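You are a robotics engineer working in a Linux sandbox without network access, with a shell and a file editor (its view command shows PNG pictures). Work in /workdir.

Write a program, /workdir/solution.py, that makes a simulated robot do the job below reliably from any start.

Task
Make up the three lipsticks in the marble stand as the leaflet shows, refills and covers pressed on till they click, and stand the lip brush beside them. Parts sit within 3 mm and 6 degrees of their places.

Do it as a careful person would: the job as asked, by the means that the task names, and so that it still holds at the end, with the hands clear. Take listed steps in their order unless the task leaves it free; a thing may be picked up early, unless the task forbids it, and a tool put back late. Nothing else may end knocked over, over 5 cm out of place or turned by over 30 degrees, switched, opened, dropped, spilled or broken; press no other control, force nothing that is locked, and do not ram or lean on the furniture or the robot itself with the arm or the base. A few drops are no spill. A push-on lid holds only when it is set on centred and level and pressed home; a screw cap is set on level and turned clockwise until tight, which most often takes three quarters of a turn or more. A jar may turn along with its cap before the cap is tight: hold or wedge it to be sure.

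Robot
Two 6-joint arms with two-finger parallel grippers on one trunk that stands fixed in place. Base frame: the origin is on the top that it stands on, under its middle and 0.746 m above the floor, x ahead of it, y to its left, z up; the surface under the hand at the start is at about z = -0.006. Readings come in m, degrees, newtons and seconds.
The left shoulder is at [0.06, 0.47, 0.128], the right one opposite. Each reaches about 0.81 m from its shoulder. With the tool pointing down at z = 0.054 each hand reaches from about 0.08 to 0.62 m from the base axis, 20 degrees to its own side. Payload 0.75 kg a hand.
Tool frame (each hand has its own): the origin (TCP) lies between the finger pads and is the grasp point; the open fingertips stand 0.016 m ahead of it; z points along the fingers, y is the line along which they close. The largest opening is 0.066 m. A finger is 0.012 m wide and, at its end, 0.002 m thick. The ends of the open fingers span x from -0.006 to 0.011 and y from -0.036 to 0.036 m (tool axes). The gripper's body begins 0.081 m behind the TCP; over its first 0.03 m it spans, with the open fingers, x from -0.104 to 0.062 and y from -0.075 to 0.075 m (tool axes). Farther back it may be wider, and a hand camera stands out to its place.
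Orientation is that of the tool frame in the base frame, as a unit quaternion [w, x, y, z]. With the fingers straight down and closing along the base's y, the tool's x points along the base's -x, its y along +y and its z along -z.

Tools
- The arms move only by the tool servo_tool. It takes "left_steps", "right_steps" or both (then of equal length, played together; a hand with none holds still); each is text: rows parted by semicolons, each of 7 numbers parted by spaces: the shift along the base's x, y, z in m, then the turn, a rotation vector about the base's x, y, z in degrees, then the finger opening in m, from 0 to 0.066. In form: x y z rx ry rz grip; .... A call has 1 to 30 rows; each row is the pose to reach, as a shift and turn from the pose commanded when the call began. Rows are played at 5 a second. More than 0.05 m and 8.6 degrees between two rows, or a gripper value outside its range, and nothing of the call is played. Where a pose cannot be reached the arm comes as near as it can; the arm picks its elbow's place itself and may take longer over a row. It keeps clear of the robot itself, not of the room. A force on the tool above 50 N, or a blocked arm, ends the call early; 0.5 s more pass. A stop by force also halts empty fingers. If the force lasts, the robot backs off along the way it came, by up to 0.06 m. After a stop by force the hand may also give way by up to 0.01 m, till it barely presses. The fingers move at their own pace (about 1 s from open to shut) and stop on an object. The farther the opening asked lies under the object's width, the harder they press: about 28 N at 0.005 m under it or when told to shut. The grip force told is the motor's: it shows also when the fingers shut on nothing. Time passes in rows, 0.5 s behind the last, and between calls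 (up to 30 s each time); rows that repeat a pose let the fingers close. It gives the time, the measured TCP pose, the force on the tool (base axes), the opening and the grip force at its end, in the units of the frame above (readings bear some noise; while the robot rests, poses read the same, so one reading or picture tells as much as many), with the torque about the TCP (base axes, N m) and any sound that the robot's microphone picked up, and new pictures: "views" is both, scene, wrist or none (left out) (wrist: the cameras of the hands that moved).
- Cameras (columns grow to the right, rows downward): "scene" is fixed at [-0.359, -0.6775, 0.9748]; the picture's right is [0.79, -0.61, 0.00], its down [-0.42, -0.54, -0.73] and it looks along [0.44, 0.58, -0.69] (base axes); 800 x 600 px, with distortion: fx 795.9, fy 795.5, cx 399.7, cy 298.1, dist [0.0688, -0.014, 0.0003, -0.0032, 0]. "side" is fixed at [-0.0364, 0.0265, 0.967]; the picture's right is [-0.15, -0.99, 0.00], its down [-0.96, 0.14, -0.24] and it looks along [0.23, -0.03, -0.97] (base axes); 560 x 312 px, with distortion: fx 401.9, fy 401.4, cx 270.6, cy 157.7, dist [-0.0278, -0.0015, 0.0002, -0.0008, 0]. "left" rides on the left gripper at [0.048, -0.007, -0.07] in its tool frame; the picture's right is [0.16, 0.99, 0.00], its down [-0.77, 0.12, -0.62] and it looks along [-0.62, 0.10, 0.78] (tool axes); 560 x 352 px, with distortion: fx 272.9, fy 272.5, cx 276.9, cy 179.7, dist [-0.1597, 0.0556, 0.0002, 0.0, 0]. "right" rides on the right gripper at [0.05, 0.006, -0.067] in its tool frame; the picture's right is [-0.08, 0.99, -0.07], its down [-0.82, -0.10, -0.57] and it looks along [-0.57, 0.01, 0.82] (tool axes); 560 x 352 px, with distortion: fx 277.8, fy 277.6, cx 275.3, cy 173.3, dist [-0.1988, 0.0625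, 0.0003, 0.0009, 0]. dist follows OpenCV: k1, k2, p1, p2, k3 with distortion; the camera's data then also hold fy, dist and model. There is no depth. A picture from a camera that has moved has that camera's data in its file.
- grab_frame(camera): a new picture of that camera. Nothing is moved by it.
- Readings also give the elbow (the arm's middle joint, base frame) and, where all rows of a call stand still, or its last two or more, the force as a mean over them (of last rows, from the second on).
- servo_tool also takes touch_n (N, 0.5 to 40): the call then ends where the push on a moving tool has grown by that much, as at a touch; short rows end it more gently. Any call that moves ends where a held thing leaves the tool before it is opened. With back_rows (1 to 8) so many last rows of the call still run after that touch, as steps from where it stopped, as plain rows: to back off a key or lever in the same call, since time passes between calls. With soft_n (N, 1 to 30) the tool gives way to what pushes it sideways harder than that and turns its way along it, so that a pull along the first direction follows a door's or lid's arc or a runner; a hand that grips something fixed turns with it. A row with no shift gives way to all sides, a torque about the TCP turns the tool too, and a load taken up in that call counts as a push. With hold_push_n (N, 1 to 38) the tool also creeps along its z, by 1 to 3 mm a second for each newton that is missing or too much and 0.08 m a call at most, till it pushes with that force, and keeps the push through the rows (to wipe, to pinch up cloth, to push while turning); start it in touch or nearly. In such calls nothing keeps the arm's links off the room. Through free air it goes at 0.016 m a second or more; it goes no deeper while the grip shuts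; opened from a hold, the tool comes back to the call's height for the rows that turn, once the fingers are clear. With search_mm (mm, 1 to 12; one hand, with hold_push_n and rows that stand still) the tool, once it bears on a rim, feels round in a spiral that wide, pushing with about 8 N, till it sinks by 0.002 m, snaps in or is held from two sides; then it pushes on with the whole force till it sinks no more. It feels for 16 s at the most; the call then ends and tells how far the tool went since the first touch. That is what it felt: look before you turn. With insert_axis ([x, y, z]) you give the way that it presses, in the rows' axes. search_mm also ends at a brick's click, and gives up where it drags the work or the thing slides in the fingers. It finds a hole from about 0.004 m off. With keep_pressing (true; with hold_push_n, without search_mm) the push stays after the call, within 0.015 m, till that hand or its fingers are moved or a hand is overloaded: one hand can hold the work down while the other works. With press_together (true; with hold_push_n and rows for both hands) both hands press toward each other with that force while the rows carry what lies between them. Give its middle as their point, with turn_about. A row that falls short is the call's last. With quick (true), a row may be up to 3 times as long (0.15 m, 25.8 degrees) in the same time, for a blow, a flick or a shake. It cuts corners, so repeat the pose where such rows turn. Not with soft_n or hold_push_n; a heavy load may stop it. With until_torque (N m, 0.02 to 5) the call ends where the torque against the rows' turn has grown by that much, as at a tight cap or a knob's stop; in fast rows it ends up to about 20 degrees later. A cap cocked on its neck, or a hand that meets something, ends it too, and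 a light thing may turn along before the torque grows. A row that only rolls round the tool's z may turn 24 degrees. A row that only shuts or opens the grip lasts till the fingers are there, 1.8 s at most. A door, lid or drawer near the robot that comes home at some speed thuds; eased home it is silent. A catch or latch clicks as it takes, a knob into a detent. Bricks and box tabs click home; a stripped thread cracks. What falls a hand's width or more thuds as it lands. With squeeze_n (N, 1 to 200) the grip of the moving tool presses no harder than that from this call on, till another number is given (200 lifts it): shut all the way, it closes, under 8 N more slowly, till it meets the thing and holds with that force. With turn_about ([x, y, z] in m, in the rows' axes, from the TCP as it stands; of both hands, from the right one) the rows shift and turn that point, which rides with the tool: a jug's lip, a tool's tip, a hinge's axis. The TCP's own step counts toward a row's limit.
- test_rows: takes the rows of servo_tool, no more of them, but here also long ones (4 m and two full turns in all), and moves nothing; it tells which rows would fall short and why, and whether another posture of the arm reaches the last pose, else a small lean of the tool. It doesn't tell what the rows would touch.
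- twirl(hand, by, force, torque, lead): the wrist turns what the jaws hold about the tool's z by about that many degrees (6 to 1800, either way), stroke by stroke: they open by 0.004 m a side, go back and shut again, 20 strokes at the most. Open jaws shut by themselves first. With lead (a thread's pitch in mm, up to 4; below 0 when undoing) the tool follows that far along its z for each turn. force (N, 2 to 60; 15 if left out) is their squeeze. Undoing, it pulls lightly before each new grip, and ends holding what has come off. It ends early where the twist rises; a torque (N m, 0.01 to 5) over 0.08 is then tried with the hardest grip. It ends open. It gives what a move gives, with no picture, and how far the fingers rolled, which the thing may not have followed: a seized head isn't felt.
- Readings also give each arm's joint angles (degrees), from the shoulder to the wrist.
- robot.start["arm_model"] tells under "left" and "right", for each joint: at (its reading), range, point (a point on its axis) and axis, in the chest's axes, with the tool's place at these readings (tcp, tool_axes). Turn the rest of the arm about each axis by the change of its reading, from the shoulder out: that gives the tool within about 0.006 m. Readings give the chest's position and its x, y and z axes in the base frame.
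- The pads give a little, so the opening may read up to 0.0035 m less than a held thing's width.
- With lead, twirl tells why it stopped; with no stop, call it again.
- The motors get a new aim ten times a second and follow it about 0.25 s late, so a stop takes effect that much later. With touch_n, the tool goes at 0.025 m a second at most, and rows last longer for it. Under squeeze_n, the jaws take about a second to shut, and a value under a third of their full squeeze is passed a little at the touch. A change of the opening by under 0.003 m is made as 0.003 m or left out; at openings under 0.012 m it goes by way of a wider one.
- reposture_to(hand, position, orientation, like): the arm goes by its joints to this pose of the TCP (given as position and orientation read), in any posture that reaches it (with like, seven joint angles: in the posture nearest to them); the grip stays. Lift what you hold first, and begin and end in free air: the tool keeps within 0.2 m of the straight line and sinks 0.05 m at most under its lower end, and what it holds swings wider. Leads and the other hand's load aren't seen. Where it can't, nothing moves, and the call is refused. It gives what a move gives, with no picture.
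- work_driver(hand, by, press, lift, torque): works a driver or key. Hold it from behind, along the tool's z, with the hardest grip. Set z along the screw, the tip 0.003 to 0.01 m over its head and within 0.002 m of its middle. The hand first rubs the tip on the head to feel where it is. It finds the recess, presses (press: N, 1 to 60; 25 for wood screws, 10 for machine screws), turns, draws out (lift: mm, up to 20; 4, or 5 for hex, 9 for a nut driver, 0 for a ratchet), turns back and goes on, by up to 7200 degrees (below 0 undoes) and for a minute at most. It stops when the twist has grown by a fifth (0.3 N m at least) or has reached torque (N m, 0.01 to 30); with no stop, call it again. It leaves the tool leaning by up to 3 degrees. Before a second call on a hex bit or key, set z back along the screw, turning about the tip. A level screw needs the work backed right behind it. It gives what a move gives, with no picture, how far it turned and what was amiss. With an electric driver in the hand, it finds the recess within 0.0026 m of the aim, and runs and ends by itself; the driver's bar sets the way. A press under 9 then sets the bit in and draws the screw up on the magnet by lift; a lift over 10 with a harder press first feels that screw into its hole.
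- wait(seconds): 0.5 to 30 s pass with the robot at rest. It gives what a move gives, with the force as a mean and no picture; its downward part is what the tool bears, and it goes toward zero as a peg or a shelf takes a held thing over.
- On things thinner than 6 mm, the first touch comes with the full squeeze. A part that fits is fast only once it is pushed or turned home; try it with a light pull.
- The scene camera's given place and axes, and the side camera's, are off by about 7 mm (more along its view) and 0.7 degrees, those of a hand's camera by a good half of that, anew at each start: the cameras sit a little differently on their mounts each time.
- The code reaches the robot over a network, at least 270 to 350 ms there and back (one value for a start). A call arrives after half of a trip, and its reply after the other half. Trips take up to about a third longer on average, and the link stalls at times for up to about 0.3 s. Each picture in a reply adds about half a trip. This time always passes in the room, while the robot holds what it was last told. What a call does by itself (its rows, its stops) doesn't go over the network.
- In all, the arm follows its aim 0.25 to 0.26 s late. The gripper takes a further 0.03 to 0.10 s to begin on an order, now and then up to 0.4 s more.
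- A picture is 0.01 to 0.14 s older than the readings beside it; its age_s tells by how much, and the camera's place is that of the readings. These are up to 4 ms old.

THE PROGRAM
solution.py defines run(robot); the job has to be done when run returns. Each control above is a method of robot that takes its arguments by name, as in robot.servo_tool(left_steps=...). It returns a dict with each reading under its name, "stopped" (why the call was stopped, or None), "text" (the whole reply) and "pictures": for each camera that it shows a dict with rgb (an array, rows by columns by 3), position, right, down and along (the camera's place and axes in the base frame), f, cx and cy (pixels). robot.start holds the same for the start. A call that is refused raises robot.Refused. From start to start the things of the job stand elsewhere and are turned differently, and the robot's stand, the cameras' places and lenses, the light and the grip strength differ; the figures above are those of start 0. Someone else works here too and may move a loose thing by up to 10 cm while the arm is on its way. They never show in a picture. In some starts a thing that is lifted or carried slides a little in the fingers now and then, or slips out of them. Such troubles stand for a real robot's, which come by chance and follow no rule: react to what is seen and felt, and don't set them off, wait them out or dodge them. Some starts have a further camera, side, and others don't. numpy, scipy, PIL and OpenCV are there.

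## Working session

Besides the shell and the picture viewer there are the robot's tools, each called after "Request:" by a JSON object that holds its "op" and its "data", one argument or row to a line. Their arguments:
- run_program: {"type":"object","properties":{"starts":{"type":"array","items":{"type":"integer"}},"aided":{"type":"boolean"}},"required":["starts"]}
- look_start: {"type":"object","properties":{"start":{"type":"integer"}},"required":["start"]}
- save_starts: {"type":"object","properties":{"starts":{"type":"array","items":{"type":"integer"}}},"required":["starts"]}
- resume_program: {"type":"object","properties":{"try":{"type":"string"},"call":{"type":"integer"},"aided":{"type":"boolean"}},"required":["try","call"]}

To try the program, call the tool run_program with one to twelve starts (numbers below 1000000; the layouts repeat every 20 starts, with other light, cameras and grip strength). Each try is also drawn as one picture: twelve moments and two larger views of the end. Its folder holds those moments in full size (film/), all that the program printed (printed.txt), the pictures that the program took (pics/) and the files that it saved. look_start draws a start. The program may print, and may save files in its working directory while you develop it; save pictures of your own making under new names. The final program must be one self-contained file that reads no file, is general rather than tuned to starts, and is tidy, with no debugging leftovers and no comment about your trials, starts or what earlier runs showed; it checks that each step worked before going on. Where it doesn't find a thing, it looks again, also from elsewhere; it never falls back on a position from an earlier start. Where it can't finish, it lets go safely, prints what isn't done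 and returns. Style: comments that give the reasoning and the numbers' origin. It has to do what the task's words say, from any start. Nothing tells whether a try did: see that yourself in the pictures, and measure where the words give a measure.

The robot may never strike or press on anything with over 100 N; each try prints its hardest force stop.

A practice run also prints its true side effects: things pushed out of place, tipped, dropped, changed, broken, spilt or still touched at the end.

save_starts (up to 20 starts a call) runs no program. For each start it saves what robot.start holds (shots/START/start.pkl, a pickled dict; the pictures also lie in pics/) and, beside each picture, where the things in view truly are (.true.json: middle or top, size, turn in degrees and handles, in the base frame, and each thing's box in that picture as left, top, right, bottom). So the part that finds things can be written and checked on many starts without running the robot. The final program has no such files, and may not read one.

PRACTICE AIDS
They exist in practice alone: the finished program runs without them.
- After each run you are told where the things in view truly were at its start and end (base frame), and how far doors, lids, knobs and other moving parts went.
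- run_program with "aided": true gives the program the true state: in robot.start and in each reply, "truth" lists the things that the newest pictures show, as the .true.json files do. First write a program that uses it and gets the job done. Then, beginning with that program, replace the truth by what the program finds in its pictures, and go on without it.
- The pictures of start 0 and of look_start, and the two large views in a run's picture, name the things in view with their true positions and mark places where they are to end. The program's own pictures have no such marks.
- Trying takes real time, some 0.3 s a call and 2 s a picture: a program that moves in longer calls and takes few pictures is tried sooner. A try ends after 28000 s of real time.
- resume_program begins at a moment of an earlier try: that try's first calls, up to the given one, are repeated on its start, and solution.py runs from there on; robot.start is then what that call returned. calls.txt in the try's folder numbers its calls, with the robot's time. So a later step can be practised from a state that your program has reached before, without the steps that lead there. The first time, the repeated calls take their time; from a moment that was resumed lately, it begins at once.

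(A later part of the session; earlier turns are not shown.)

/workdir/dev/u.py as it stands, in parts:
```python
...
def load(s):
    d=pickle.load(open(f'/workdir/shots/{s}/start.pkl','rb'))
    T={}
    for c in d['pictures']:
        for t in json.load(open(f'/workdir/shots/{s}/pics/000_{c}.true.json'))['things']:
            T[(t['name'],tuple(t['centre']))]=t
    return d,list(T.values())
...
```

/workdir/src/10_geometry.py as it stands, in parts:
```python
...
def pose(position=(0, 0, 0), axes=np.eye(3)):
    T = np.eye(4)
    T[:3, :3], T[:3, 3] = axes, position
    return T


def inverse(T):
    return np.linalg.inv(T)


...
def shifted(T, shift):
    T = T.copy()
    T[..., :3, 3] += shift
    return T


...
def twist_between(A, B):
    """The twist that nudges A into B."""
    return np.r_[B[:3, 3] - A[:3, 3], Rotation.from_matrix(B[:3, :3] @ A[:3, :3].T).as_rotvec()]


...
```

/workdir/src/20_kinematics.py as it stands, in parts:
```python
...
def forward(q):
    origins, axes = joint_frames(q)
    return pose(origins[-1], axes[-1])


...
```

```bash
cd /workdir && ls -la && ls dev src runs v | head -150 && cat src/10_geometry.py src/20_kinematics.py
```

```text
total 80
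drwxr-xr-x  9 agent agent  4096 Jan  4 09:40 .
drwxr-xr-x 22 root  root   4096 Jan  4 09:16 ..
drwxr-xr-x  2 agent agent  4096 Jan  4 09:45 dev
drwxr-xr-x  2 agent agent  4096 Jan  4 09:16 pics
drwxr-xr-x  8 agent agent  4096 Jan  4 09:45 runs
drwxr-xr-x 42 agent agent  4096 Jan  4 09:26 shots
-rw-r--r--  1 agent agent  9069 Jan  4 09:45 solution.py
drwxr-xr-x  2 agent agent  4096 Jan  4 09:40 src
drwxr-xr-x  3 agent agent  4096 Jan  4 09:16 start0
-rw-r--r--  1 agent agent 30866 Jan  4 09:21 truth.txt
drwxr-xr-x  2 agent agent  4096 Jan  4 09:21 v
dev:
base0.py
e1.py
e2.py
e3.py
e4.py
mock0.py
t1.py
t2.py
t3.py
t4.py
t5.py
t6.py
t7.py
t8.py
t9.py
u.py

runs:
003_start5
004_start22
004_start5
005_start13
005_start30
005_start5

src:
10_geometry.py
20_kinematics.py

v:
a.png
b.png
scene0.png
scene1.png
scene2.png
scene3.png
scene4.png
side0.png
side1.png
import itertools

import cv2
import numpy as np
from scipy.ndimage import gaussian_filter1d, maximum_filter1d
from scipy.optimize import least_squares
from scipy.spatial.transform import Rotation

MM = 1e-3
DEG = np.pi / 180
UP = np.array([0.0, 0.0, 1.0])


class Trouble(Exception):
    """A step did not work out; the message says how."""


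# ---------------------------------------------------------------------------
# Poses (4 x 4 matrices)
# ---------------------------------------------------------------------------

def turn(vector):
    return cv2.Rodrigues(np.array(vector, float))[0]


def rot_x(angle):
    return turn([angle, 0, 0])


def rot_y(angle):
    return turn([0, angle, 0])


def rot_z(angle):
    return turn([0, 0, angle])


def pose(position=(0, 0, 0), axes=np.eye(3)):
    T = np.eye(4)
    T[:3, :3], T[:3, 3] = axes, position
    return T


def inverse(T):
    return np.linalg.inv(T)


def carry(T, points):
    return np.asarray(points) @ T[:3, :3].T + T[:3, 3]


def shifted(T, shift):
    T = T.copy()
    T[..., :3, 3] += shift
    return T


def nudged(T, twist):
    """T shifted by twist[:3] and turned about its own origin by twist[3:]."""
    return pose(T[:3, 3] + twist[:3], turn(twist[3:]) @ T[:3, :3])


def twist_between(A, B):
    """The twist that nudges A into B."""
    return np.r_[B[:3, 3] - A[:3, 3], Rotation.from_matrix(B[:3, :3] @ A[:3, :3].T).as_rotvec()]


def length(vectors):
    return np.linalg.norm(vectors, axis=-1)


def unit(vectors):
    return vectors / np.maximum(length(vectors), 1e-12)[..., None]


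def heading(vector):
    return np.arctan2(vector[1], vector[0])


def wrapped(angle):
    return (angle + np.pi) % (2 * np.pi) - np.pi


def lean(T):
    """The angle between a pose's z axis and the vertical."""
    return np.arccos(np.clip(T[2, 2], -1, 1))


def lattice(*axes):
    """All combinations of the given values, one to a row."""
    return np.stack(np.meshgrid(*axes, indexing="ij"), -1).reshape(-1, len(axes))


# ---------------------------------------------------------------------------
# Kinematics. Joints: waist, shoulder, elbow, forearm roll, wrist, tool roll.
# ---------------------------------------------------------------------------

# Link lengths and joint ranges follow from robot.start["arm_model"]. The ranges
# are narrowed to keep off the stops, the stretched elbow (11 degrees) and the
# straight wrist, where small moves of the tool need large ones of the joints.
UPPER_ARM = np.array([0.05955, 0.0, 0.3])
FOREARM = 0.3
HAND = 0.1997
JOINT_LOW = np.array([-130, -90, 22, -110, 14, -169]) * DEG
JOINT_HIGH = np.array([130, 66, 165, 110, 122, 169]) * DEG


def joint_frames(q):
    """The origin and axes behind each joint, measured from the shoulder."""
    waist = rot_z(q[0])
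    upper = waist @ rot_y(q[1])
    fore = upper @ rot_y(q[2])
    rolled = fore @ rot_z(q[3])
    bent = rolled @ rot_y(q[4])
    elbow = upper @ UPPER_ARM
    wrist = elbow + FOREARM * fore[:, 2]
    origins = np.array([0 * elbow, 0 * elbow, elbow, wrist, wrist, wrist + HAND * bent[:, 2]])
    return origins, [waist, upper, fore, rolled, bent, bent @ rot_z(q[5])]


def forward(q):
    origins, axes = joint_frames(q)
    return pose(origins[-1], axes[-1])


def jacobian(q):
    """The tool's twist for each joint's turn, one to a column."""
    origins, axes = joint_frames(q)
    about = np.array([R[:, k] for R, k in zip(axes, (2, 1, 1, 2, 1, 2))])
    return np.c_[np.cross(about, origins[-1] - origins), about].T


def backward(T):
    """Joint angles (elbow up, wrist bent down) for one or many poses; NaN if too far."""
    R = T[..., :3, :3]
    wrist = T[..., :3, 3] - HAND * R[..., 2]
    upper, crook = length(UPPER_ARM), np.arctan2(UPPER_ARM[0], UPPER_ARM[2])
    cosine = (length(wrist) ** 2 - upper ** 2 - FOREARM ** 2) / (2 * upper * FOREARM)
    bend = np.where(abs(cosine) < 1, np.arccos(np.clip(cosine, -1, 1)), np.nan)
    waist = np.arctan2(wrist[..., 1], wrist[..., 0])
    slope = (np.arctan2(length(wrist[..., :2]), wrist[..., 2])
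             - np.arctan2(FOREARM * np.sin(bend), upper + FOREARM * np.cos(bend)))
    out = np.stack([np.cos(waist), np.sin(waist), 0 * waist], -1)
    fore_z = out * np.sin(slope + bend)[..., None] + UP * np.cos(slope + bend)[..., None]
    fore_y = np.cross(UP, out)
    M = np.stack([np.cross(fore_y, fore_z), fore_y, fore_z], -2) @ R
    return np.stack([waist, slope - crook, bend + crook, np.arctan2(M[..., 1, 2], M[..., 0, 2]),
                     np.arccos(np.clip(M[..., 2, 2], -1, 1)),
                     np.arctan2(M[..., 2, 1], -M[..., 2, 0])], -1)


def joint_margin(q):
    """How far the worst joint is inside its range; negative if outside or out of reach."""
    return np.nan_to_num(np.minimum(q - JOINT_LOW, JOINT_HIGH - q).min(-1), nan=-1.0)


def pointing_down(yaw, tilt=0.0):
    """Tool axes with the camera looking toward `yaw`; `tilt` swings the camera's side up."""
    return rot_z(yaw) @ rot_y(np.pi + tilt)
```

```bash
cd /workdir && cat dev/u.py dev/e4.py dev/mock0.py dev/t3.py dev/t4.py; head -60 truth.txt
```

```text
import json,pickle,numpy as np,cv2
from scipy.spatial.transform import Rotation as Ro
def load(s):
    d=pickle.load(open(f'/workdir/shots/{s}/start.pkl','rb'))
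    T={}
    for c in d['pictures']:
        for t in json.load(open(f'/workdir/shots/{s}/pics/000_{c}.true.json'))['things']:
            T[(t['name'],tuple(t['centre']))]=t
    return d,list(T.values())
def proj(p,X):
    R=np.array([p['right'],p['down'],p['along']]); Y=(np.asarray(X)-p['position'])@R.T
    x=Y[...,0]/Y[...,2]; y=Y[...,1]/Y[...,2]; r2=x*x+y*y; k1,k2,p1,p2,k3=p['dist']
    g=1+k1*r2+k2*r2*r2
    xd=x*g+2*p1*x*y+p2*(r2+2*x*x); yd=y*g+p1*(r2+2*y*y)+2*p2*x*y
    return np.stack([p['f']*xd+p['cx'],p['fy']*yd+p['cy']],-1)
def save(n,im): cv2.imwrite(f'/workdir/v/{n}.png',np.ascontiguousarray(im[...,::-1]) if im.ndim==3 else im)
def grid(ims,n):
    h=max(i.shape[0] for i in ims); w=max(i.shape[1] for i in ims); r=-(-len(ims)//n)
    o=np.zeros((r*h,n*w,3),np.uint8)
    for k,i in enumerate(ims): o[k//n*h:k//n*h+i.shape[0],k%n*w:k%n*w+i.shape[1]]=i if i.ndim==3 else i[...,None]
    return o
import pickle
SH={'left':np.array([.06,.47,.128]),'right':np.array([.06,-.47,.128])}
class Bot:
    def __init__(s,robot):
        s.r=robot; s.last=robot.start; s.log=[]; s.grip={h:.066 for h in SH}
        s.aim={h:s.q(h)-np.radians([0,.6,.2,0,.2,0]) for h in SH}; s.rec(robot.start,'start')
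    def q(s,h):
        a=s.last[h+'_joint angles']; g=-1 if h=='left' else 1
        return np.radians([g*a[0],a[1],a[3],g*a[4],a[5],g*a[6]])
    def rec(s,r,tag):
        if 't' in r: s.last=r
        d=dict(r); d['tag']=tag; s.log.append(d); return r
    def go(s,h,T,tag='',views=None):
        q1=backward(shifted(T,-SH[h])) if T.ndim==2 else T
        if T.ndim==2 and joint_margin(q1)<0: print('unreachable',tag,T[:3,3],np.degrees(q1).round()); return False
        q1=q1-np.radians([0,.8,.4,0,.2,0])
        q0=s.aim[h]; n=1
        while True:
            P=[forward(q0+(q1-q0)*t) for t in np.arange(n+1)/n]; W=np.array([twist_between(a,b) for a,b in zip(P,P[1:])])
            if length(W[:,:3]).max()<.045 and length(W[:,3:]).max()<.145: break
            n+=1
        P.append(P[-1]); s.aim[h]=q1
        while len(P)>1:
            rows=';'.join(' '.join('%.5f'%v for v in [*(twist_between(P[0],T)/[1,1,1,DEG,DEG,DEG]),s.grip[h]]) for T in P[1:31]); P=P[30:]
            k={h+'_steps':rows}
            if views and len(P)<=1: k['views']=views
            r=s.rec(s.r.servo_tool(**k),tag)
            if r["stopped"]: raise Trouble(tag+r["stopped"])
        return True
def things(r,name):
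    T=r['truth']; T=T['things'] if isinstance(T,dict) else T
    return [t for t in T if name in t['name']]
def look_pose(c,yaw,tilt,dist,side=0):
    R=pointing_down(yaw*DEG,tilt*DEG)@rot_x(side*DEG)
    return pose(c-R@[-.38,0,.925]*dist-R@[.05,0,-.07],R)
def run(robot):
    b=Bot(robot)
    try:
        st=things(robot.start,'marble')[0]; c=np.array(st['centre']); c[2]=st['foot_top_z'][1]
        park={'left':pose([.28,.47,.25],pointing_down(0)),'right':pose([.28,-.47,.25],pointing_down(0))}
        for h in SH: b.go(h,park[h],'park')
        r=b.rec(robot.grab_frame(camera='scene'),'scene'); b.rec(robot.grab_frame(camera='side'),'side')
        lf=things(robot.start,'leaflet')[0]; Lf=pose([*lf['centre'][:2],-.005],rot_z(lf['yaw']*DEG))@pose([0,-.0965,0],rot_x(62*DEG))
        for h,g in (('left',-1),('right',1)):
            b.go(h,look_pose(np.array([.24,-g*.28,0]),g*90,20,.33),'survey '+h,'wrist')
            b.go(h,look_pose(np.array([.24,-g*.17,0]),g*90,20,.33),'survey '+h,'wrist')
            b.go(h,look_pose(np.array([.24,0,0]),g*90,0,.38),'over '+h,'wrist')
            y0=heading(c-SH[h])/DEG
            for yaw,tilt,d in ((0,-10,.26),(-50,10,.2),(-100,0,.26),(-150,35,.2),(-90,40,.24),(0,20,.19),(60,-5,.26),(100,20,.19),(150,45,.24)):
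                for extra in (0,10,20,30):
                    T=look_pose(c,y0+yaw,tilt,d); A=pose(c,turn(np.cross(UP,unit(SH[h]-c))*extra*DEG)); T=A@shifted(T,-c)
                    if joint_margin(backward(shifted(T,-SH[h])))>.02: b.go(h,T,'cal '+h,'wrist'); break
            for x,y,yaw in ((.36,-g*.06,0),(.36,-g*.2,g*20),(.18,-g*.2,g*170),(.25,-g*.2,-g*80)):
                b.go(h,look_pose(np.array([x,y,0]),yaw,15,.28),'survey '+h,'wrist')
            for u,v,d in ((0,.13,.34),(.05,.19,.22),(.12,.07,.26))[:3 if h=='right' else 2]:
                R=pointing_down(g*15*DEG,-(25 if v>.1 else 10)*DEG); b.go(h,pose(carry(Lf,[u,v,0])-R@[-.5,0,.866]*d-R@[.05,0,-.07],R),'leaf '+h,'wrist')
            T=pose([.22,-g*.12,.17],pointing_down(g*90*DEG,20*DEG))
            for gap in (.066,.024,0.012):
                b.grip[h]=gap; b.go(h,T); b.go(h,T,'finger '+h,'wrist')
            b.grip[h]=.066
            b.go(h,park[h],'park')
        if abs(c[0]-.226)<.002:
            b.grip['left']=.024; b.go('left',np.radians([-76,0,90,0,0,0]))
            for roll in (0,-45,-90,-135,-165,90):
                b.go('left',np.radians([-76,26,106,0,-42,roll]),'show')
                b.go('right',pose([.2,-.13,.31],pointing_down(90*DEG,12*DEG)),'other right','wrist')
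    finally: pickle.dump(b.log,open('log.pkl','wb'))
from u import *
import sys; sys.path.insert(0,'..')
from solution import *
class Mock:
    def __init__(s,n):
        s.start,T=load(n); s.start['truth']=T; s.T={}
        for h in SH:
            q=s.start[h+'_orientation']; s.T[h]=pose(s.start[h+'_position'],Ro.from_quat(q[1:]+q[:1]).as_matrix())
        lf=things(s.start,'leaflet')[0]; s.Lf=pose([*lf['centre'][:2],-.005],rot_z(lf['yaw']*DEG))@pose([0,-.0965,0],rot_x(62*DEG)); s.m=[9,9,9]
    def grab_frame(s,camera): return dict(stopped=None,pictures={})
    def servo_tool(s,views=None,**k):
        for h in SH:
            if h+'_steps' in k:
                T0=s.T[h]
                for r in k[h+'_steps'].split(';'):
                    s.T[h]=nudged(T0,np.array(r.split(),float)[:6]*[1,1,1,DEG,DEG,DEG])
                    P=carry(s.T[h],np.r_[[[0,0,.016],[.06,0,-.07]],lattice([-.104],[-.02,.02],[-.08,-.13]),lattice([-.03,.03],[-.075,.075],[-.08,-.13])])
                    Q=carry(inverse(s.Lf),P); d=length(Q-np.clip(Q,[-.21,0,-1],[.21,.3,0]))
                    s.m=np.minimum(s.m,[P[:,2].min(),length(P[:,:2]).min(),d.min()])
        return dict(s.start,pictures={})
for n in (5,0,1,2,3,7,8,12,14,17):
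    m=Mock(n); run(m); print(n,np.round(m.m,3))
from u import *
from base0 import *
from scipy.optimize import least_squares
from scipy.ndimage import map_coordinates
L=pickle.load(open('../runs/003_start5/log.pkl','rb'))
st=things(L[0],'marble')[0]; c=np.array(st['centre']); c[2]=0.020; Rs=rz(np.radians(st['yaw']))
a,b=.161/2,.0662/2
C=np.array([[a,b,0],[-a,b,0],[-a,-b,0],[a,-b,0]])@Rs.T+c
def moved(p,x):
    R=Ro.from_rotvec(x[3:]).as_matrix(); q=dict(p); q['position']=p['position']+x[:3]
    for k in('right','down','along'): q[k]=R@p[k]
    return q
t=np.linspace(.04,.96,40)[:,None]
X=np.concatenate([C[i]*(1-t)+C[(i+1)%4]*t for i in range(4)]); Nn=np.concatenate([np.tile(np.cross(C[(i+1)%4]-C[i],[0,0,1]),(40,1)) for i in range(4)]); Tn=np.cross([0,0,1],Nn)
ims=[];out=[];tops=[]
for d in L:
    if not d['tag'].startswith('look') or not d['pictures']: continue
    h=d['tag'].split()[1]; p=d['pictures'][h]; im=p['rgb'].astype(np.float32); g=cv2.GaussianBlur(im[...,2],(0,0),.8)
    x=np.zeros(6)
    for r in (30,20,10,5,3,3):
        q=moved(p,x); uv=proj(q,X); tt=proj(q,X+Tn*.001)-uv; n=np.stack([tt[:,1],-tt[:,0]],1); n/=np.linalg.norm(n,axis=1)[:,None]
        n*=np.sign(((proj(q,X+Nn*.001)-uv)*n).sum(1))[:,None]
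        s=np.arange(-r-1,r+1.01,.25); P=uv[:,None]+n[:,None]*s[:,None]; v=map_coordinates(g,[P[...,1],P[...,0]],order=3,mode='nearest')
        e=v[:,:-4]-v[:,4:]; k=e.argmax(1); m=uv+n*s[2:-2][k][:,None]; ok=(v[np.arange(len(k)),np.minimum(k+10,len(s)-1)]>45)&(e.max(1)>8)
        f=lambda x:np.r_[((proj(moved(p,x),X)-m)*n).sum(1)[ok],x[:3]*r*20*(r>5),x[3:]*r*(r>5)]
        x=least_squares(f,x,loss='cauchy',f_scale=r/8,x_scale=.01).x
    q=moved(p,x); d['true']=q; out.append(d)
    R=Ro.from_rotvec(x[3:]).as_matrix(); tcp=np.array(d[h+'_position']); e=q['position']+R@(tcp-p['position'])-tcp
    qq=d[h+'_orientation']; Rt=Ro.from_quat(qq[1:]+qq[:1]).as_matrix(); J=ik(h,tcp,Rt); A=rz(J[0])
    print(h[0],'tcp err',(e@A*1000).round(1),'rot',np.degrees(x[3:]@A).round(1),'res %.2f'%np.median(abs(f(x))),np.degrees(J).round())
    v=p['rgb'].copy()
    for u in proj(p,X): cv2.circle(v,tuple(int(round(z)) for z in u),1,(255,0,0),-1)
    for u in proj(q,X): cv2.circle(v,tuple(int(round(z)) for z in u),0,(0,255,0),-1)
    ims.append(v)
    U,V=np.meshgrid(np.arange(-900,901)/1e4,np.arange(-400,401)/1e4); uv=proj(q,np.stack([U,V,0*U],-1)@Rs.T+c).astype(np.float32)
    tops.append(cv2.remap(im,uv[...,0],uv[...,1],cv2.INTER_CUBIC))
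pickle.dump(out,open('/tmp/e1.pkl','wb'))
T=np.median(tops,0); np.save('/tmp/top.npy',T)
save('a',np.concatenate([grid(ims[0:3]+ims[22:25],3),cv2.resize(np.clip(T,0,255).astype(np.uint8),(1680,747))]))
from u import *
from base0 import *
from scipy.optimize import least_squares
np.set_printoptions(suppress=True,linewidth=200)
L=pickle.load(open('/tmp/e1.pkl','rb'))
c=np.array([.226,.013,.02]); Rs=rz(np.radians(-18)); a,b=.161/2,.0662/2
C0=np.array([[a,b,0],[-a,b,0],[-a,-b,0],[a,-b,0]])
E=lambda v:Ro.from_rotvec(v).as_matrix()
def gtorque(h,q):
    def U(q):
        R=rz(q[0])@ry(q[1]); e=R@[.05955,0,.3]; R2=R@ry(q[2]); w=e+R2@[0,0,L2]; R3=R2@rz(q[3])@ry(q[4])@rz(q[5])
        return 9.81*(.8*(R@[.01,0,.2])[2]+.73*(e+R2@[0,0,.18])[2]+.75*(w+R3@[-.02,0,.1])[2])
    return np.array([(U(q-d)-U(q+d))/2e-4 for d in np.eye(6)*1e-4])
for h in SH:
    D=[d for d in L if h in d['tag']]
    for d in D:
        qq=d[h+'_orientation']; d['R']=Ro.from_quat(qq[1:]+qq[:1]).as_matrix(); d['p']=np.array(d[h+'_position']); d['q']=ik(h,d['p'],d['R'])
        d['dq']=ik(h,*d['cmd'][h])-d['q']; d['g']=gtorque(h,d['q'])
        d['uv']=proj(d['true'],C0@Rs.T+c)
    def res(x):
        o=[]
        for d in D:
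            p,R=fk(h,d['q']+x[:6]+x[20:26]*d['g']+x[26:32]*np.tanh(d['g']/.02)+x[32:38]*np.tanh(d['dq']/.003)); P=d['pictures'][h]
            M=R@E(x[6:9])@d['R'].T; q=dict(P); q['position']=p+R@(d['R'].T@(P['position']-d['p'])+x[9:12])
            for k in('right','down','along'): q[k]=M@P[k]
            o.append(proj(q,(C0*[1+x[18],1+x[19],1])@Rs.T@E(x[12:15]).T+c+x[15:18])-d['uv'])
        return np.array(o)
    for name,idx in dict(cam=[*range(6,12),14,15,16,17,18,19],j=[*range(12),18,19],jb=list(range(20)),jg=[*range(12),14,15,16,17,18,19,*range(20,26)],jgs=[*range(12),*range(14,20),*range(26,32)],jd=[*range(12),*range(14,20),*range(32,38)],all=[*range(12),*range(14,38)]).items():
        sg=np.r_[[.03]*6,[.01]*3,[.004]*3,.02,.02,.005,[.0005]*3,.005,.005,[.02]*18]
        def f(y):
            x=np.zeros(38); x[idx]=y; return np.r_[res(x).ravel()/.15,x/sg]
        y=least_squares(f,np.zeros(len(idx))).x; x=np.zeros(38); x[idx]=y
        print(h,name,'rms px %.2f'%res(x).std(),'dq',np.degrees(x[:6]).round(2),'cam',np.degrees(x[6:9]).round(2),(x[9:12]*1e3).round(1),'base',np.degrees(x[12:15]).round(2),(x[15:18]*1e3).round(1),x[18:20].round(4),np.degrees(x[20:][x[20:]!=0]).round(2))
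== 0 ['scene', 'right', 'left', 'side'] [0.3417, 0.0837, 0.2129] [0.3332, -0.251, 0.2512] [-0.359  -0.6775  0.9748] [-0.0364  0.0265  0.967 ]
  case board             [0.246, 0.17, -0.003] [0.085, 0.227, 0.006] -94.0 0 [-0.006, -0.001] 
  cover board            [0.214, -0.185, -0.003] [0.085, 0.227, 0.006] -88.0 0 [-0.006, -0.001] 
  lip brush              [0.302, -0.077, 0.052] [0.013, 0.013, 0.109] -180.0 0 [-0.002, 0.107] 
  lipstick case          [0.15, 0.177, 0.019] [0.024, 0.024, 0.04] 163.0 0 [-0.001, 0.039] 
  lipstick case          [0.249, 0.149, 0.019] [0.024, 0.024, 0.04] 122.0 0 [-0.001, 0.039] 
  lipstick case          [0.349, 0.148, 0.019] [0.024, 0.024, 0.04] 79.0 0 [-0.001, 0.039] 
  lipstick cover         [0.134, -0.177, 0.012] [0.024, 0.024, 0.053] 124.0 90 [-0.001, 0.024] 
  lipstick cover         [0.18, -0.123, 0.009] [0.024, 0.024, 0.053] 92.0 95 [-0.006, 0.025] 
  lipstick cover         [0.265, -0.153, 0.012] [0.024, 0.024, 0.053] 96.0 90 [-0.001, 0.024] 
  lipstick leaflet       [0.515, 0.045, 0.126] [0.42, 0.193, 0.265] -93.0 0 [-0.006, 0.259] 
  lipstick refill        [0.307, -0.032, 0.026] [0.015, 0.015, 0.056] 13.0 0 [-0.002, 0.054] 
  lipstick refill        [0.318, 0.057, 0.026] [0.015, 0.015, 0.056] 50.0 0 [-0.002, 0.054] 
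  lipstick refill        [0.36, -0.011, 0.001] [0.015, 0.015, 0.056] -104.0 90 [-0.006, 0.009] 
  marble lipstick stand  [0.157, -0.012, 0.009] [0.173, 0.071, 0.031] 0.0 0 [-0.006, 0.024] 
  refill rack            [0.31, -0.01, 0.004] [0.18, 0.049, 0.02] -97.0 0 [-0.006, 0.014] 
== 1 ['scene', 'right', 'left', 'side'] [0.3447, 0.0716, 0.2144] [0.3066, -0.1747, 0.2714] [-0.197   0.5286  0.6258] [-0.1812  0.1015  1.2428]
  case board             [0.245, 0.191, -0.003] [0.085, 0.195, 0.006] -91.0 0 [-0.006, 0.0] 
  cover board            [0.227, -0.158, -0.003] [0.085, 0.195, 0.006] -85.0 0 [-0.006, 0.0] 
  lip brush              [0.331, -0.052, 0.056] [0.013, 0.013, 0.115] 57.0 0 [-0.001, 0.114] 
  lipstick case          [0.169, 0.131, 0.015] [0.026, 0.026, 0.042] -89.0 0 [-0.006, 0.036] 
  lipstick case          [0.304, 0.221, 0.021] [0.026, 0.026, 0.042] 35.0 0 [0.0, 0.042] 
  lipstick case          [0.377, 0.161, 0.015] [0.026, 0.026, 0.042] -166.0 0 [-0.006, 0.036] 
  lipstick cover         [0.168, -0.176, 0.013] [0.026, 0.026, 0.056] 47.0 90 [0.0, 0.026] 
  lipstick cover         [0.231, -0.151, 0.013] [0.026, 0.026, 0.056] -102.0 90 [0.0, 0.026] 
  lipstick cover         [0.301, -0.181, 0.013] [0.026, 0.026, 0.056] -5.0 90 [0.0, 0.026] 
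  lipstick leaflet       [0.529, 0.004, 0.127] [0.42, 0.193, 0.265] -94.0 0 [-0.006, 0.26] 
  lipstick refill        [0.307, 0.056, 0.002] [0.016, 0.016, 0.059] 91.0 90 [-0.006, 0.01] 
  lipstick refill        [0.382, -0.05, 0.002] [0.016, 0.016, 0.059] 70.0 90 [-0.006, 0.01] 
  lipstick refill        [0.388, 0.048, 0.002] [0.016, 0.016, 0.059] -104.0 90 [-0.006, 0.01] 
  marble lipstick stand  [0.17, 0.019, 0.01] [0.183, 0.075, 0.032] 39.0 0 [-0.006, 0.027] 
  refill rack            [0.339, 0.018, 0.005] [0.189, 0.052, 0.021] -97.0 0 [-0.006, 0.016] 
== 2 ['scene', 'right', 'left', 'side'] [0.3484, 0.0517, 0.214] [0.3384, -0.2884, 0.2516] [-0.3811  0.6359  1.4521] [-0.0046 -0.2705  0.9402]
  case board             [0.325, 0.146, -0.003] [0.082, 0.22, 0.006] -96.0 0 [-0.006, 0.0] 
  cover board            [0.302, -0.22, -0.003] [0.082, 0.22, 0.006] -96.0 180 [-0.006, 0.0] 
  lip brush              [0.418, -0.134, 0.053] [0.013, 0.013, 0.11] 35.0 0 [-0.002, 0.108] 
  lipstick case          [0.306, 0.09, 0.014] [0.025, 0.025, 0.04] -115.0 0 [-0.006, 0.034] 
  lipstick case          [0.359, 0.084, 0.017] [0.025, 0.025, 0.04] -154.0 20 [-0.006, 0.04] 
  lipstick case          [0.432, 0.127, 0.02] [0.025, 0.025, 0.04] -130.0 0 [0.0, 0.04] 
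  lipstick cover         [0.191, -0.186, 0.012] [0.025, 0.025, 0.053] 174.0 102 [-0.006, 0.03] 
  lipstick cover         [0.254, -0.214, 0.013] [0.025, 0.025, 0.053] 93.0 90 [0.0, 0.025] 
  lipstick cover         [0.396, -0.214, 0.013] [0.025, 0.025, 0.053] -14.0 90 [0.0, 0.025] 
  lipstick leaflet       [0.593, -0.014, 0.127] [0.42, 0.193, 0.265] -94.0 0 [-0.006, 0.259] 
  lipstick refill        [0.37, -0.034, 0.002] [0.015, 0.015, 0.056] 84.0 90 [-0.006, 0.009] 
  lipstick refill        [0.434, -0.045, 0.026] [0.015, 0.015, 0.056] -77.0 0 [-0.002, 0.054] 
  lipstick refill        [0.442, 0.0, 0.026] [0.015, 0.015, 0.056] -132.0 0 [-0.002, 0.054] 
  marble lipstick stand  [0.253, -0.047, 0.009] [0.175, 0.072, 0.031] 137.0 0 [-0.006, 0.025] 
  refill rack            [0.43, -0.067, 0.004] [0.181, 0.049, 0.021] -100.0 0 [-0.006, 0.015] 
== 3 ['scene', 'right', 'left', 'side'] [0.3493, 0.0449, 0.2139] [0.4303, -0.3804, 0.2471] [-0.1925  0.4166  0.7622] [-0.1195 -0.1231  1.3347]
  case board             [0.289, 0.181, -0.002] [0.081, 0.217, 0.006] -95.0 0 [-0.005, 0.001] 
  cover board            [0.226, -0.208, -0.002] [0.081, 0.217, 0.006] -87.0 0 [-0.005, 0.001] 
  lip brush              [0.37, -0.082, 0.055] [0.013, 0.013, 0.112] 95.0 0 [-0.001, 0.111] 
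  lipstick case          [0.319, 0.211, 0.021] [0.025, 0.025, 0.041] 119.0 0 [0.001, 0.042] 
  lipstick case          [0.367, 0.104, 0.007] [0.025, 0.025, 0.041] 77.0 90 [-0.005, 0.02] 
  lipstick case          [0.367, 0.2, 0.021] [0.025, 0.025, 0.041] 120.0 0 [0.001, 0.042] 
  lipstick cover         [0.173, -0.136, 0.007] [0.025, 0.025, 0.055] -3.0 90 [-0.005, 0.02] 
  lipstick cover         [0.18, -0.22, 0.013] [0.025, 0.025, 0.055] 175.0 90 [0.001, 0.026] 
  lipstick cover         [0.32, -0.198, 0.013] [0.025, 0.025, 0.055] -3.0 90 [0.001, 0.026] 
  lipstick leaflet       [0.55, -0.049, 0.127] [0.42, 0.193, 0.265] -93.0 0 [-0.005, 0.26] 
  lipstick refill        [0.313, -0.003, 0.002] [0.016, 0.016, 0.058] 69.0 90 [-0.005, 0.01] 
```

```bash
cd /workdir
python -c "
import sys; sys.path.insert(0,'dev')
from u import *
d,T=load(0)
print(d.keys())
print(d['text'][:1500])
print(json.dumps(d['arm_model']['right']))
print(T[0]); 
for t in T: print(t)
"; ls runs/003_start5 runs/003_start5/*| head -40; nproc; free -g; python -c "import numpy,scipy,cv2,sys;print(numpy.__version__,scipy.__version__,cv2.__version__,sys.version)"; pip list 2>/dev/null | head -40; which gcc g++ cc
```

```text
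dict_keys(['stopped', 'text', 't', 'left_position', 'left_orientation', 'left_force', 'left_moment', 'left_finger_gap', 'left_gripper_force', 'left_joint angles', 'left_elbow', 'right_position', 'right_orientation', 'right_force', 'right_moment', 'right_finger_gap', 'right_gripper_force', 'right_joint angles', 'right_elbow', 'chest position', 'chest axes', 'pictures', 'arm_model'])
t: 0.0
left_position: [0.3417, 0.0837, 0.2129]
left_orientation: [-0.005, 0.004, 1.0, 0.008]
left_force: [-0.7, -0.3, 0.8]
left_moment: [-0.01, 0.02, -0.03]
left_finger_gap: 0.066
left_gripper_force: 0.1
left_joint angles: [53.9, 25.9, 0.0, 56.3, 0.0, 98.9, 53.5]
left_elbow: [0.1692, 0.321, 0.3719]
right_position: [0.3332, -0.251, 0.2512]
right_orientation: [-0.007, -0.001, 1.0, -0.004]
right_force: [0.9, 0.7, 0.7]
right_moment: [0.0, 0.03, 0.01]
right_finger_gap: 0.066
right_gripper_force: 0.0
right_joint angles: [38.6, -1.0, 0.0, 86.8, 0.1, 95.1, 38.5]
right_elbow: [0.1019, -0.436, 0.4288]
chest position: [-0.0, -0.0002, 0.1279]
chest axes: [[1.0, -0.0004, 0.0], [0.0004, 1.0, 0.0], [0.0, 0.0, 1.0]]
{"at": [38.63, -1.01, 0.0, 86.84, 0.15, 95.08, 38.46], "range": [[-175.0, 175.0], [-104.0, 70.0], [0.0, 0.0], [2.0, 178.0], [-175.0, 175.0], [-105.0, 126.0], [-175.0, 175.0]], "point": [[0.06, -0.47, -0.048], [0.06, -0.47, 0.0], [0.06, -0.47, 0.0], [0.1024, -0.4361, 0.301], [0.2582, -0.3116, 0.3156], [0.3361, -0.2493, 0.3228], [0.3346, -0.2501, 0.2181]], "axis": [[0.0, 0.0, 1.0], [-0.6243, 0.7812, 0.0], [0.0, 0.0, 0.0], [-0.6243, 0.7812, 0.0], [0.7791, 0.6227, 0.0727], [-0.6245, 0.781, 0.0026], [-0.0141, -0.008, -0.9999]], "slides": [false, false, false, false, false, false, false], "tcp": [0.3334, -0.2509, 0.1231], "tool_axes": [[-0.9999, -0.0023, 0.0133], [-0.0024, 1.0, -0.0079], [-0.0133, -0.008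, -0.9999]]}
{'name': 'marble lipstick stand', 'centre': [0.157, -0.012, 0.009], 'size': [0.173, 0.071, 0.031], 'yaw': 0.0, 'tilt': 0, 'foot_top_z': [-0.006, 0.024], 'box': [255, 134, 295, 209]}
{'name': 'marble lipstick stand', 'centre': [0.157, -0.012, 0.009], 'size': [0.173, 0.071, 0.031], 'yaw': 0.0, 'tilt': 0, 'foot_top_z': [-0.006, 0.024], 'box': [255, 134, 295, 209]}
{'name': 'lipstick case', 'centre': [0.15, 0.177, 0.019], 'size': [0.024, 0.024, 0.04], 'yaw': 163.0, 'tilt': 0, 'foot_top_z': [-0.001, 0.039], 'box': [190, 178, 205, 191]}
{'name': 'lipstick case', 'centre': [0.349, 0.148, 0.019], 'size': [0.024, 0.024, 0.04], 'yaw': 79.0, 'tilt': 0, 'foot_top_z': [-0.001, 0.039], 'box': [195, 99, 206, 112]}
{'name': 'lipstick case', 'centre': [0.249, 0.149, 0.019], 'size': [0.024, 0.024, 0.04], 'yaw': 122.0, 'tilt': 0, 'foot_top_z': [-0.001, 0.039], 'box': [197, 136, 212, 152]}
{'name': 'lip brush', 'centre': [0.302, -0.077, 0.052], 'size': [0.013, 0.013, 0.109], 'yaw': -180.0, 'tilt': 0, 'foot_top_z': [-0.002, 0.107], 'box': [290, 97, 296, 113]}
{'name': 'lipstick refill', 'centre': [0.36, -0.011, 0.001], 'size': [0.015, 0.015, 0.056], 'yaw': -104.0, 'tilt': 90, 'foot_top_z': [-0.006, 0.009], 'box': [252, 92, 274, 99]}
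{'name': 'lipstick cover', 'centre': [0.18, -0.123, 0.009], 'size': [0.024, 0.024, 0.053], 'yaw': 92.0, 'tilt': 95, 'foot_top_z': [-0.006, 0.025], 'box': [307, 145, 331, 166]}
{'name': 'lipstick refill', 'centre': [0.307, -0.032, 0.026], 'size': [0.015, 0.015, 0.056], 'yaw': 13.0, 'tilt': 0, 'foot_top_z': [-0.002, 0.054], 'box': [271, 105, 277, 114]}
{'name': 'lipstick cover', 'centre': [0.134, -0.177, 0.012], 'size': [0.024, 0.024, 0.053], 'yaw': 124.0, 'tilt': 90, 'foot_top_z': [-0.001, 0.024], 'box': [334, 158, 353, 183]}
{'name': 'lipstick refill', 'centre': [0.318, 0.057, 0.026], 'size': [0.015, 0.015, 0.056], 'yaw': 50.0, 'tilt': 0, 'foot_top_z': [-0.002, 0.054], 'box': [234, 105, 241, 115]}
{'name': 'lipstick cover', 'centre': [0.265, -0.153, 0.012], 'size': [0.024, 0.024, 0.053], 'yaw': 96.0, 'tilt': 90, 'foot_top_z': [-0.001, 0.024], 'box': [312, 112, 336, 130]}
{'name': 'lipstick leaflet', 'centre': [0.515, 0.045, 0.126], 'size': [0.42, 0.193, 0.265], 'yaw': -93.0, 'tilt': 0, 'foot_top_z': [-0.006, 0.259], 'box': [127, -7, 320, 85]}
{'name': 'refill rack', 'centre': [0.31, -0.01, 0.004], 'size': [0.18, 0.049, 0.02], 'yaw': -97.0, 'tilt': 0, 'foot_top_z': [-0.006, 0.014], 'box': [229, 102, 301, 125]}
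{'name': 'case board', 'centre': [0.246, 0.17, -0.003], 'size': [0.085, 0.227, 0.006], 'yaw': -94.0, 'tilt': 0, 'foot_top_z': [-0.006, -0.001], 'box': [179, 104, 216, 194]}
{'name': 'cover board', 'centre': [0.214, -0.185, -0.003], 'size': [0.085, 0.227, 0.006], 'yaw': -88.0, 'tilt': 0, 'foot_top_z': [-0.006, -0.001], 'box': [314, 95, 367, 187]}
runs/003_start5/calls.txt
runs/003_start5/film.png
runs/003_start5/log.pkl
runs/003_start5/printed.txt
runs/003_start5/solution.py

runs/003_start5:
calls.txt
film
film.png
log.pkl
pics
printed.txt
solution.py

runs/003_start5/film:
00_0s.png
01_11s.png
02_30s.png
03_43s.png
04_61s.png
05_76s.png
06_94s.png
07_112s.png
08_127s.png
09_147s.png
10_181s.png
11_200s.png

runs/003_start5/pics:
000_left.json
000_left.png
000_right.json
000_right.png
000_scene.json
000_scene.png
000_side.json
000_side.png
003_scene.json
003_scene.png
2
               total        used        free      shared  buff/cache   available
Mem:               3           0           3           0           0           3
Swap:              0           0           0
2.3.5 1.16.1 4.12.0 3.13.15 (main, Aug  5 2026, 12:25:43) [GCC 15.3.0]which: no gcc in (/usr/local/sbin:/usr/local/bin:/usr/sbin:/usr/bin:/sbin:/bin)
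which: no g++ in (/usr/local/sbin:/usr/local/bin:/usr/sbin:/usr/bin:/sbin:/bin)
which: no cc in (/usr/local/sbin:/usr/local/bin:/usr/sbin:/usr/bin:/sbin:/bin)
```

View /workdir/start0/pics/000_scene.png

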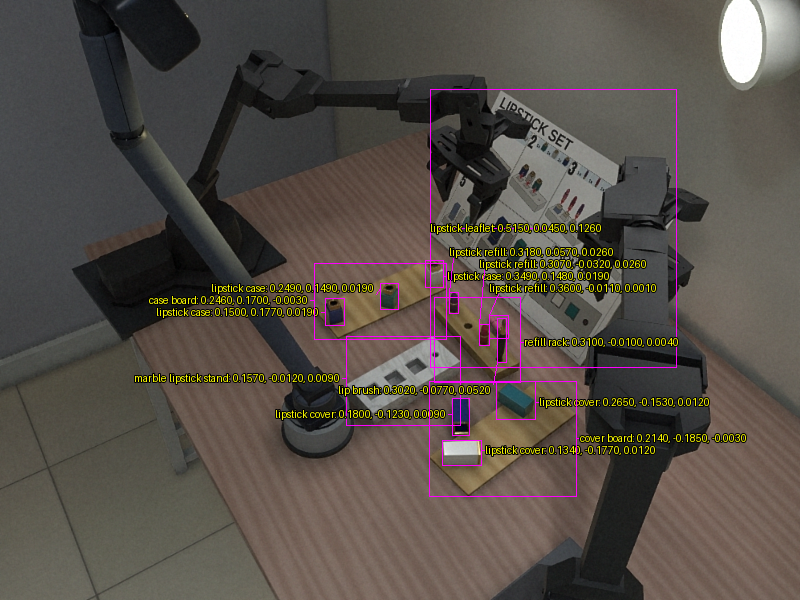

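View /workdir/start0/pics/000_left.png

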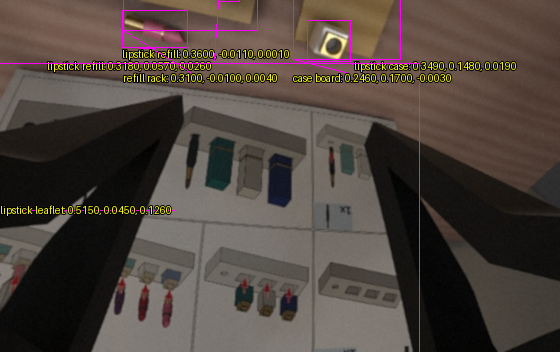

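```bash
cd /workdir && cat src/10_* src/20_* > /tmp/k.py && python -c "
import sys; sys.path[:0]=['dev','/tmp']
from u import *
from k import *
np.set_printoptions(suppress=True,linewidth=200,precision=5)
L=pickle.load(open('runs/003_start5/log.pkl','rb'))
SH={'left':np.array([.06,.47,.128]),'right':np.array([.06,-.47,.128])}
n=0
for d in L:
    if d['tag'].startswith('look left') and d['pictures']:
        h='left'; p=d['pictures'][h]; a=d[h+'_joint angles']; g=-1
        q=np.radians([g*a[0],a[1],a[3],g*a[4],a[5],g*a[6]])
        o=d[h+'_orientation']; T=pose(d[h+'_position'],Ro.from_quat(o[1:]+o[:1]).as_matrix())
        C=pose(p['position'],np.array([p['right'],p['down'],p['along']]).T)
        F=shifted(forward(q),SH[h])
        if n==0: print(a,d[h+'_position'],o,{k:v for k,v in p.items() if k!='rgb'},d['chest position'],d['chest axes'],d[h+'_finger_gap'])
        n+=1
        if n<9: print(twist_between(F,T)*[1e3,1e3,1e3,57.3,57.3,57.3], twist_between(np.eye(4),inverse(F)@C)*[1e3,1e3,1e3,57.3,57.3,57.3])
"; cat dev/t9.py | head -40
```

```text
[70.2, 19.5, 0.0, 73.1, 8.3, 84.6, 97.8] [0.191, 0.0218, 0.1797] [-0.068, -0.243, 0.967, -0.032] {'position': array([ 0.1582, -0.0012,  0.2533]), 'right': array([-0.5937,  0.803 , -0.0519]), 'down': array([0.6925, 0.5427, 0.4753]), 'along': array([ 0.4098,  0.2461, -0.8783]), 'f': 271.7, 'cx': 285.1, 'cy': 183.8, 'fy': 271.1, 'dist': array([-0.2   ,  0.0532, -0.0008,  0.0012,  0.    ]), 'model': 'radial', 'age_s': 0.025} [-0.0001, 0.0001, 0.1279] [[1.0, 0.0, 0.0], [0.0, 1.0, 0.0], [0.0, 0.0, 1.0]] 0.066
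[ 0.21329 -0.19969 -0.22404  0.01216 -0.14283  0.03781] [ 50.18436  -7.01943 -66.45607 -28.6396  -28.56477  78.18052]
[ 0.38431  0.17924 -0.1999   0.06325  0.03232  0.10364] [ 49.88394  -7.5228  -66.79842 -28.50064 -28.52585  78.12417]
[-0.32347 -0.19238 -0.38713 -0.03274 -0.01119  0.02362] [ 50.01645  -7.18094 -66.55029 -28.67047 -28.47549  78.19381]
[-0.23377  0.15981  0.02529 -0.08788 -0.08134 -0.0446 ] [ 50.56141  -6.96776 -66.95817 -28.6691  -28.50196  78.24506]
[ 0.22562  0.40376 -0.58642  0.11927 -0.01776  0.05725] [ 49.88088  -7.12766 -66.53574 -28.64065 -28.46411  78.13661]
[0.06956 0.00304 0.38209 0.01233 0.05211 0.04531] [ 50.42663  -6.6117  -66.99172 -28.63756 -28.51669  78.15043]
[ 0.16149  0.4233  -0.16593  0.08236 -0.02544 -0.00534] [ 49.78844  -6.84182 -66.71691 -28.60725 -28.50453  78.11561]
[ 0.14103 -0.15648  0.17879 -0.0097  -0.04032  0.00834] [ 49.89528  -6.74284 -66.92539 -28.64506 -28.54531  78.18956]
from u import *
import sys; sys.path.insert(0,'..')
from solution import *
for s in (1,2,14):
    L=pickle.load(open(f'../runs/006_start{s}/log.pkl','rb'))
    i=[k for k,d in enumerate(L) if d['stopped']][0]; h='left' if 'left' in L[i]['stopped'] else 'right'
    print(s,L[i]['stopped'][:70])
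    for d in L[i-1:i+3]:
        if 't' in d: print('  ',d['tag'],d['t'],d[h+'_position'],d[h+'_joint angles'],d[h+'_force'],bool(d['stopped']))
    print([l for l in L[i]['text'].split('\n') if not l.startswith(('left_','right_','chest'))])
```

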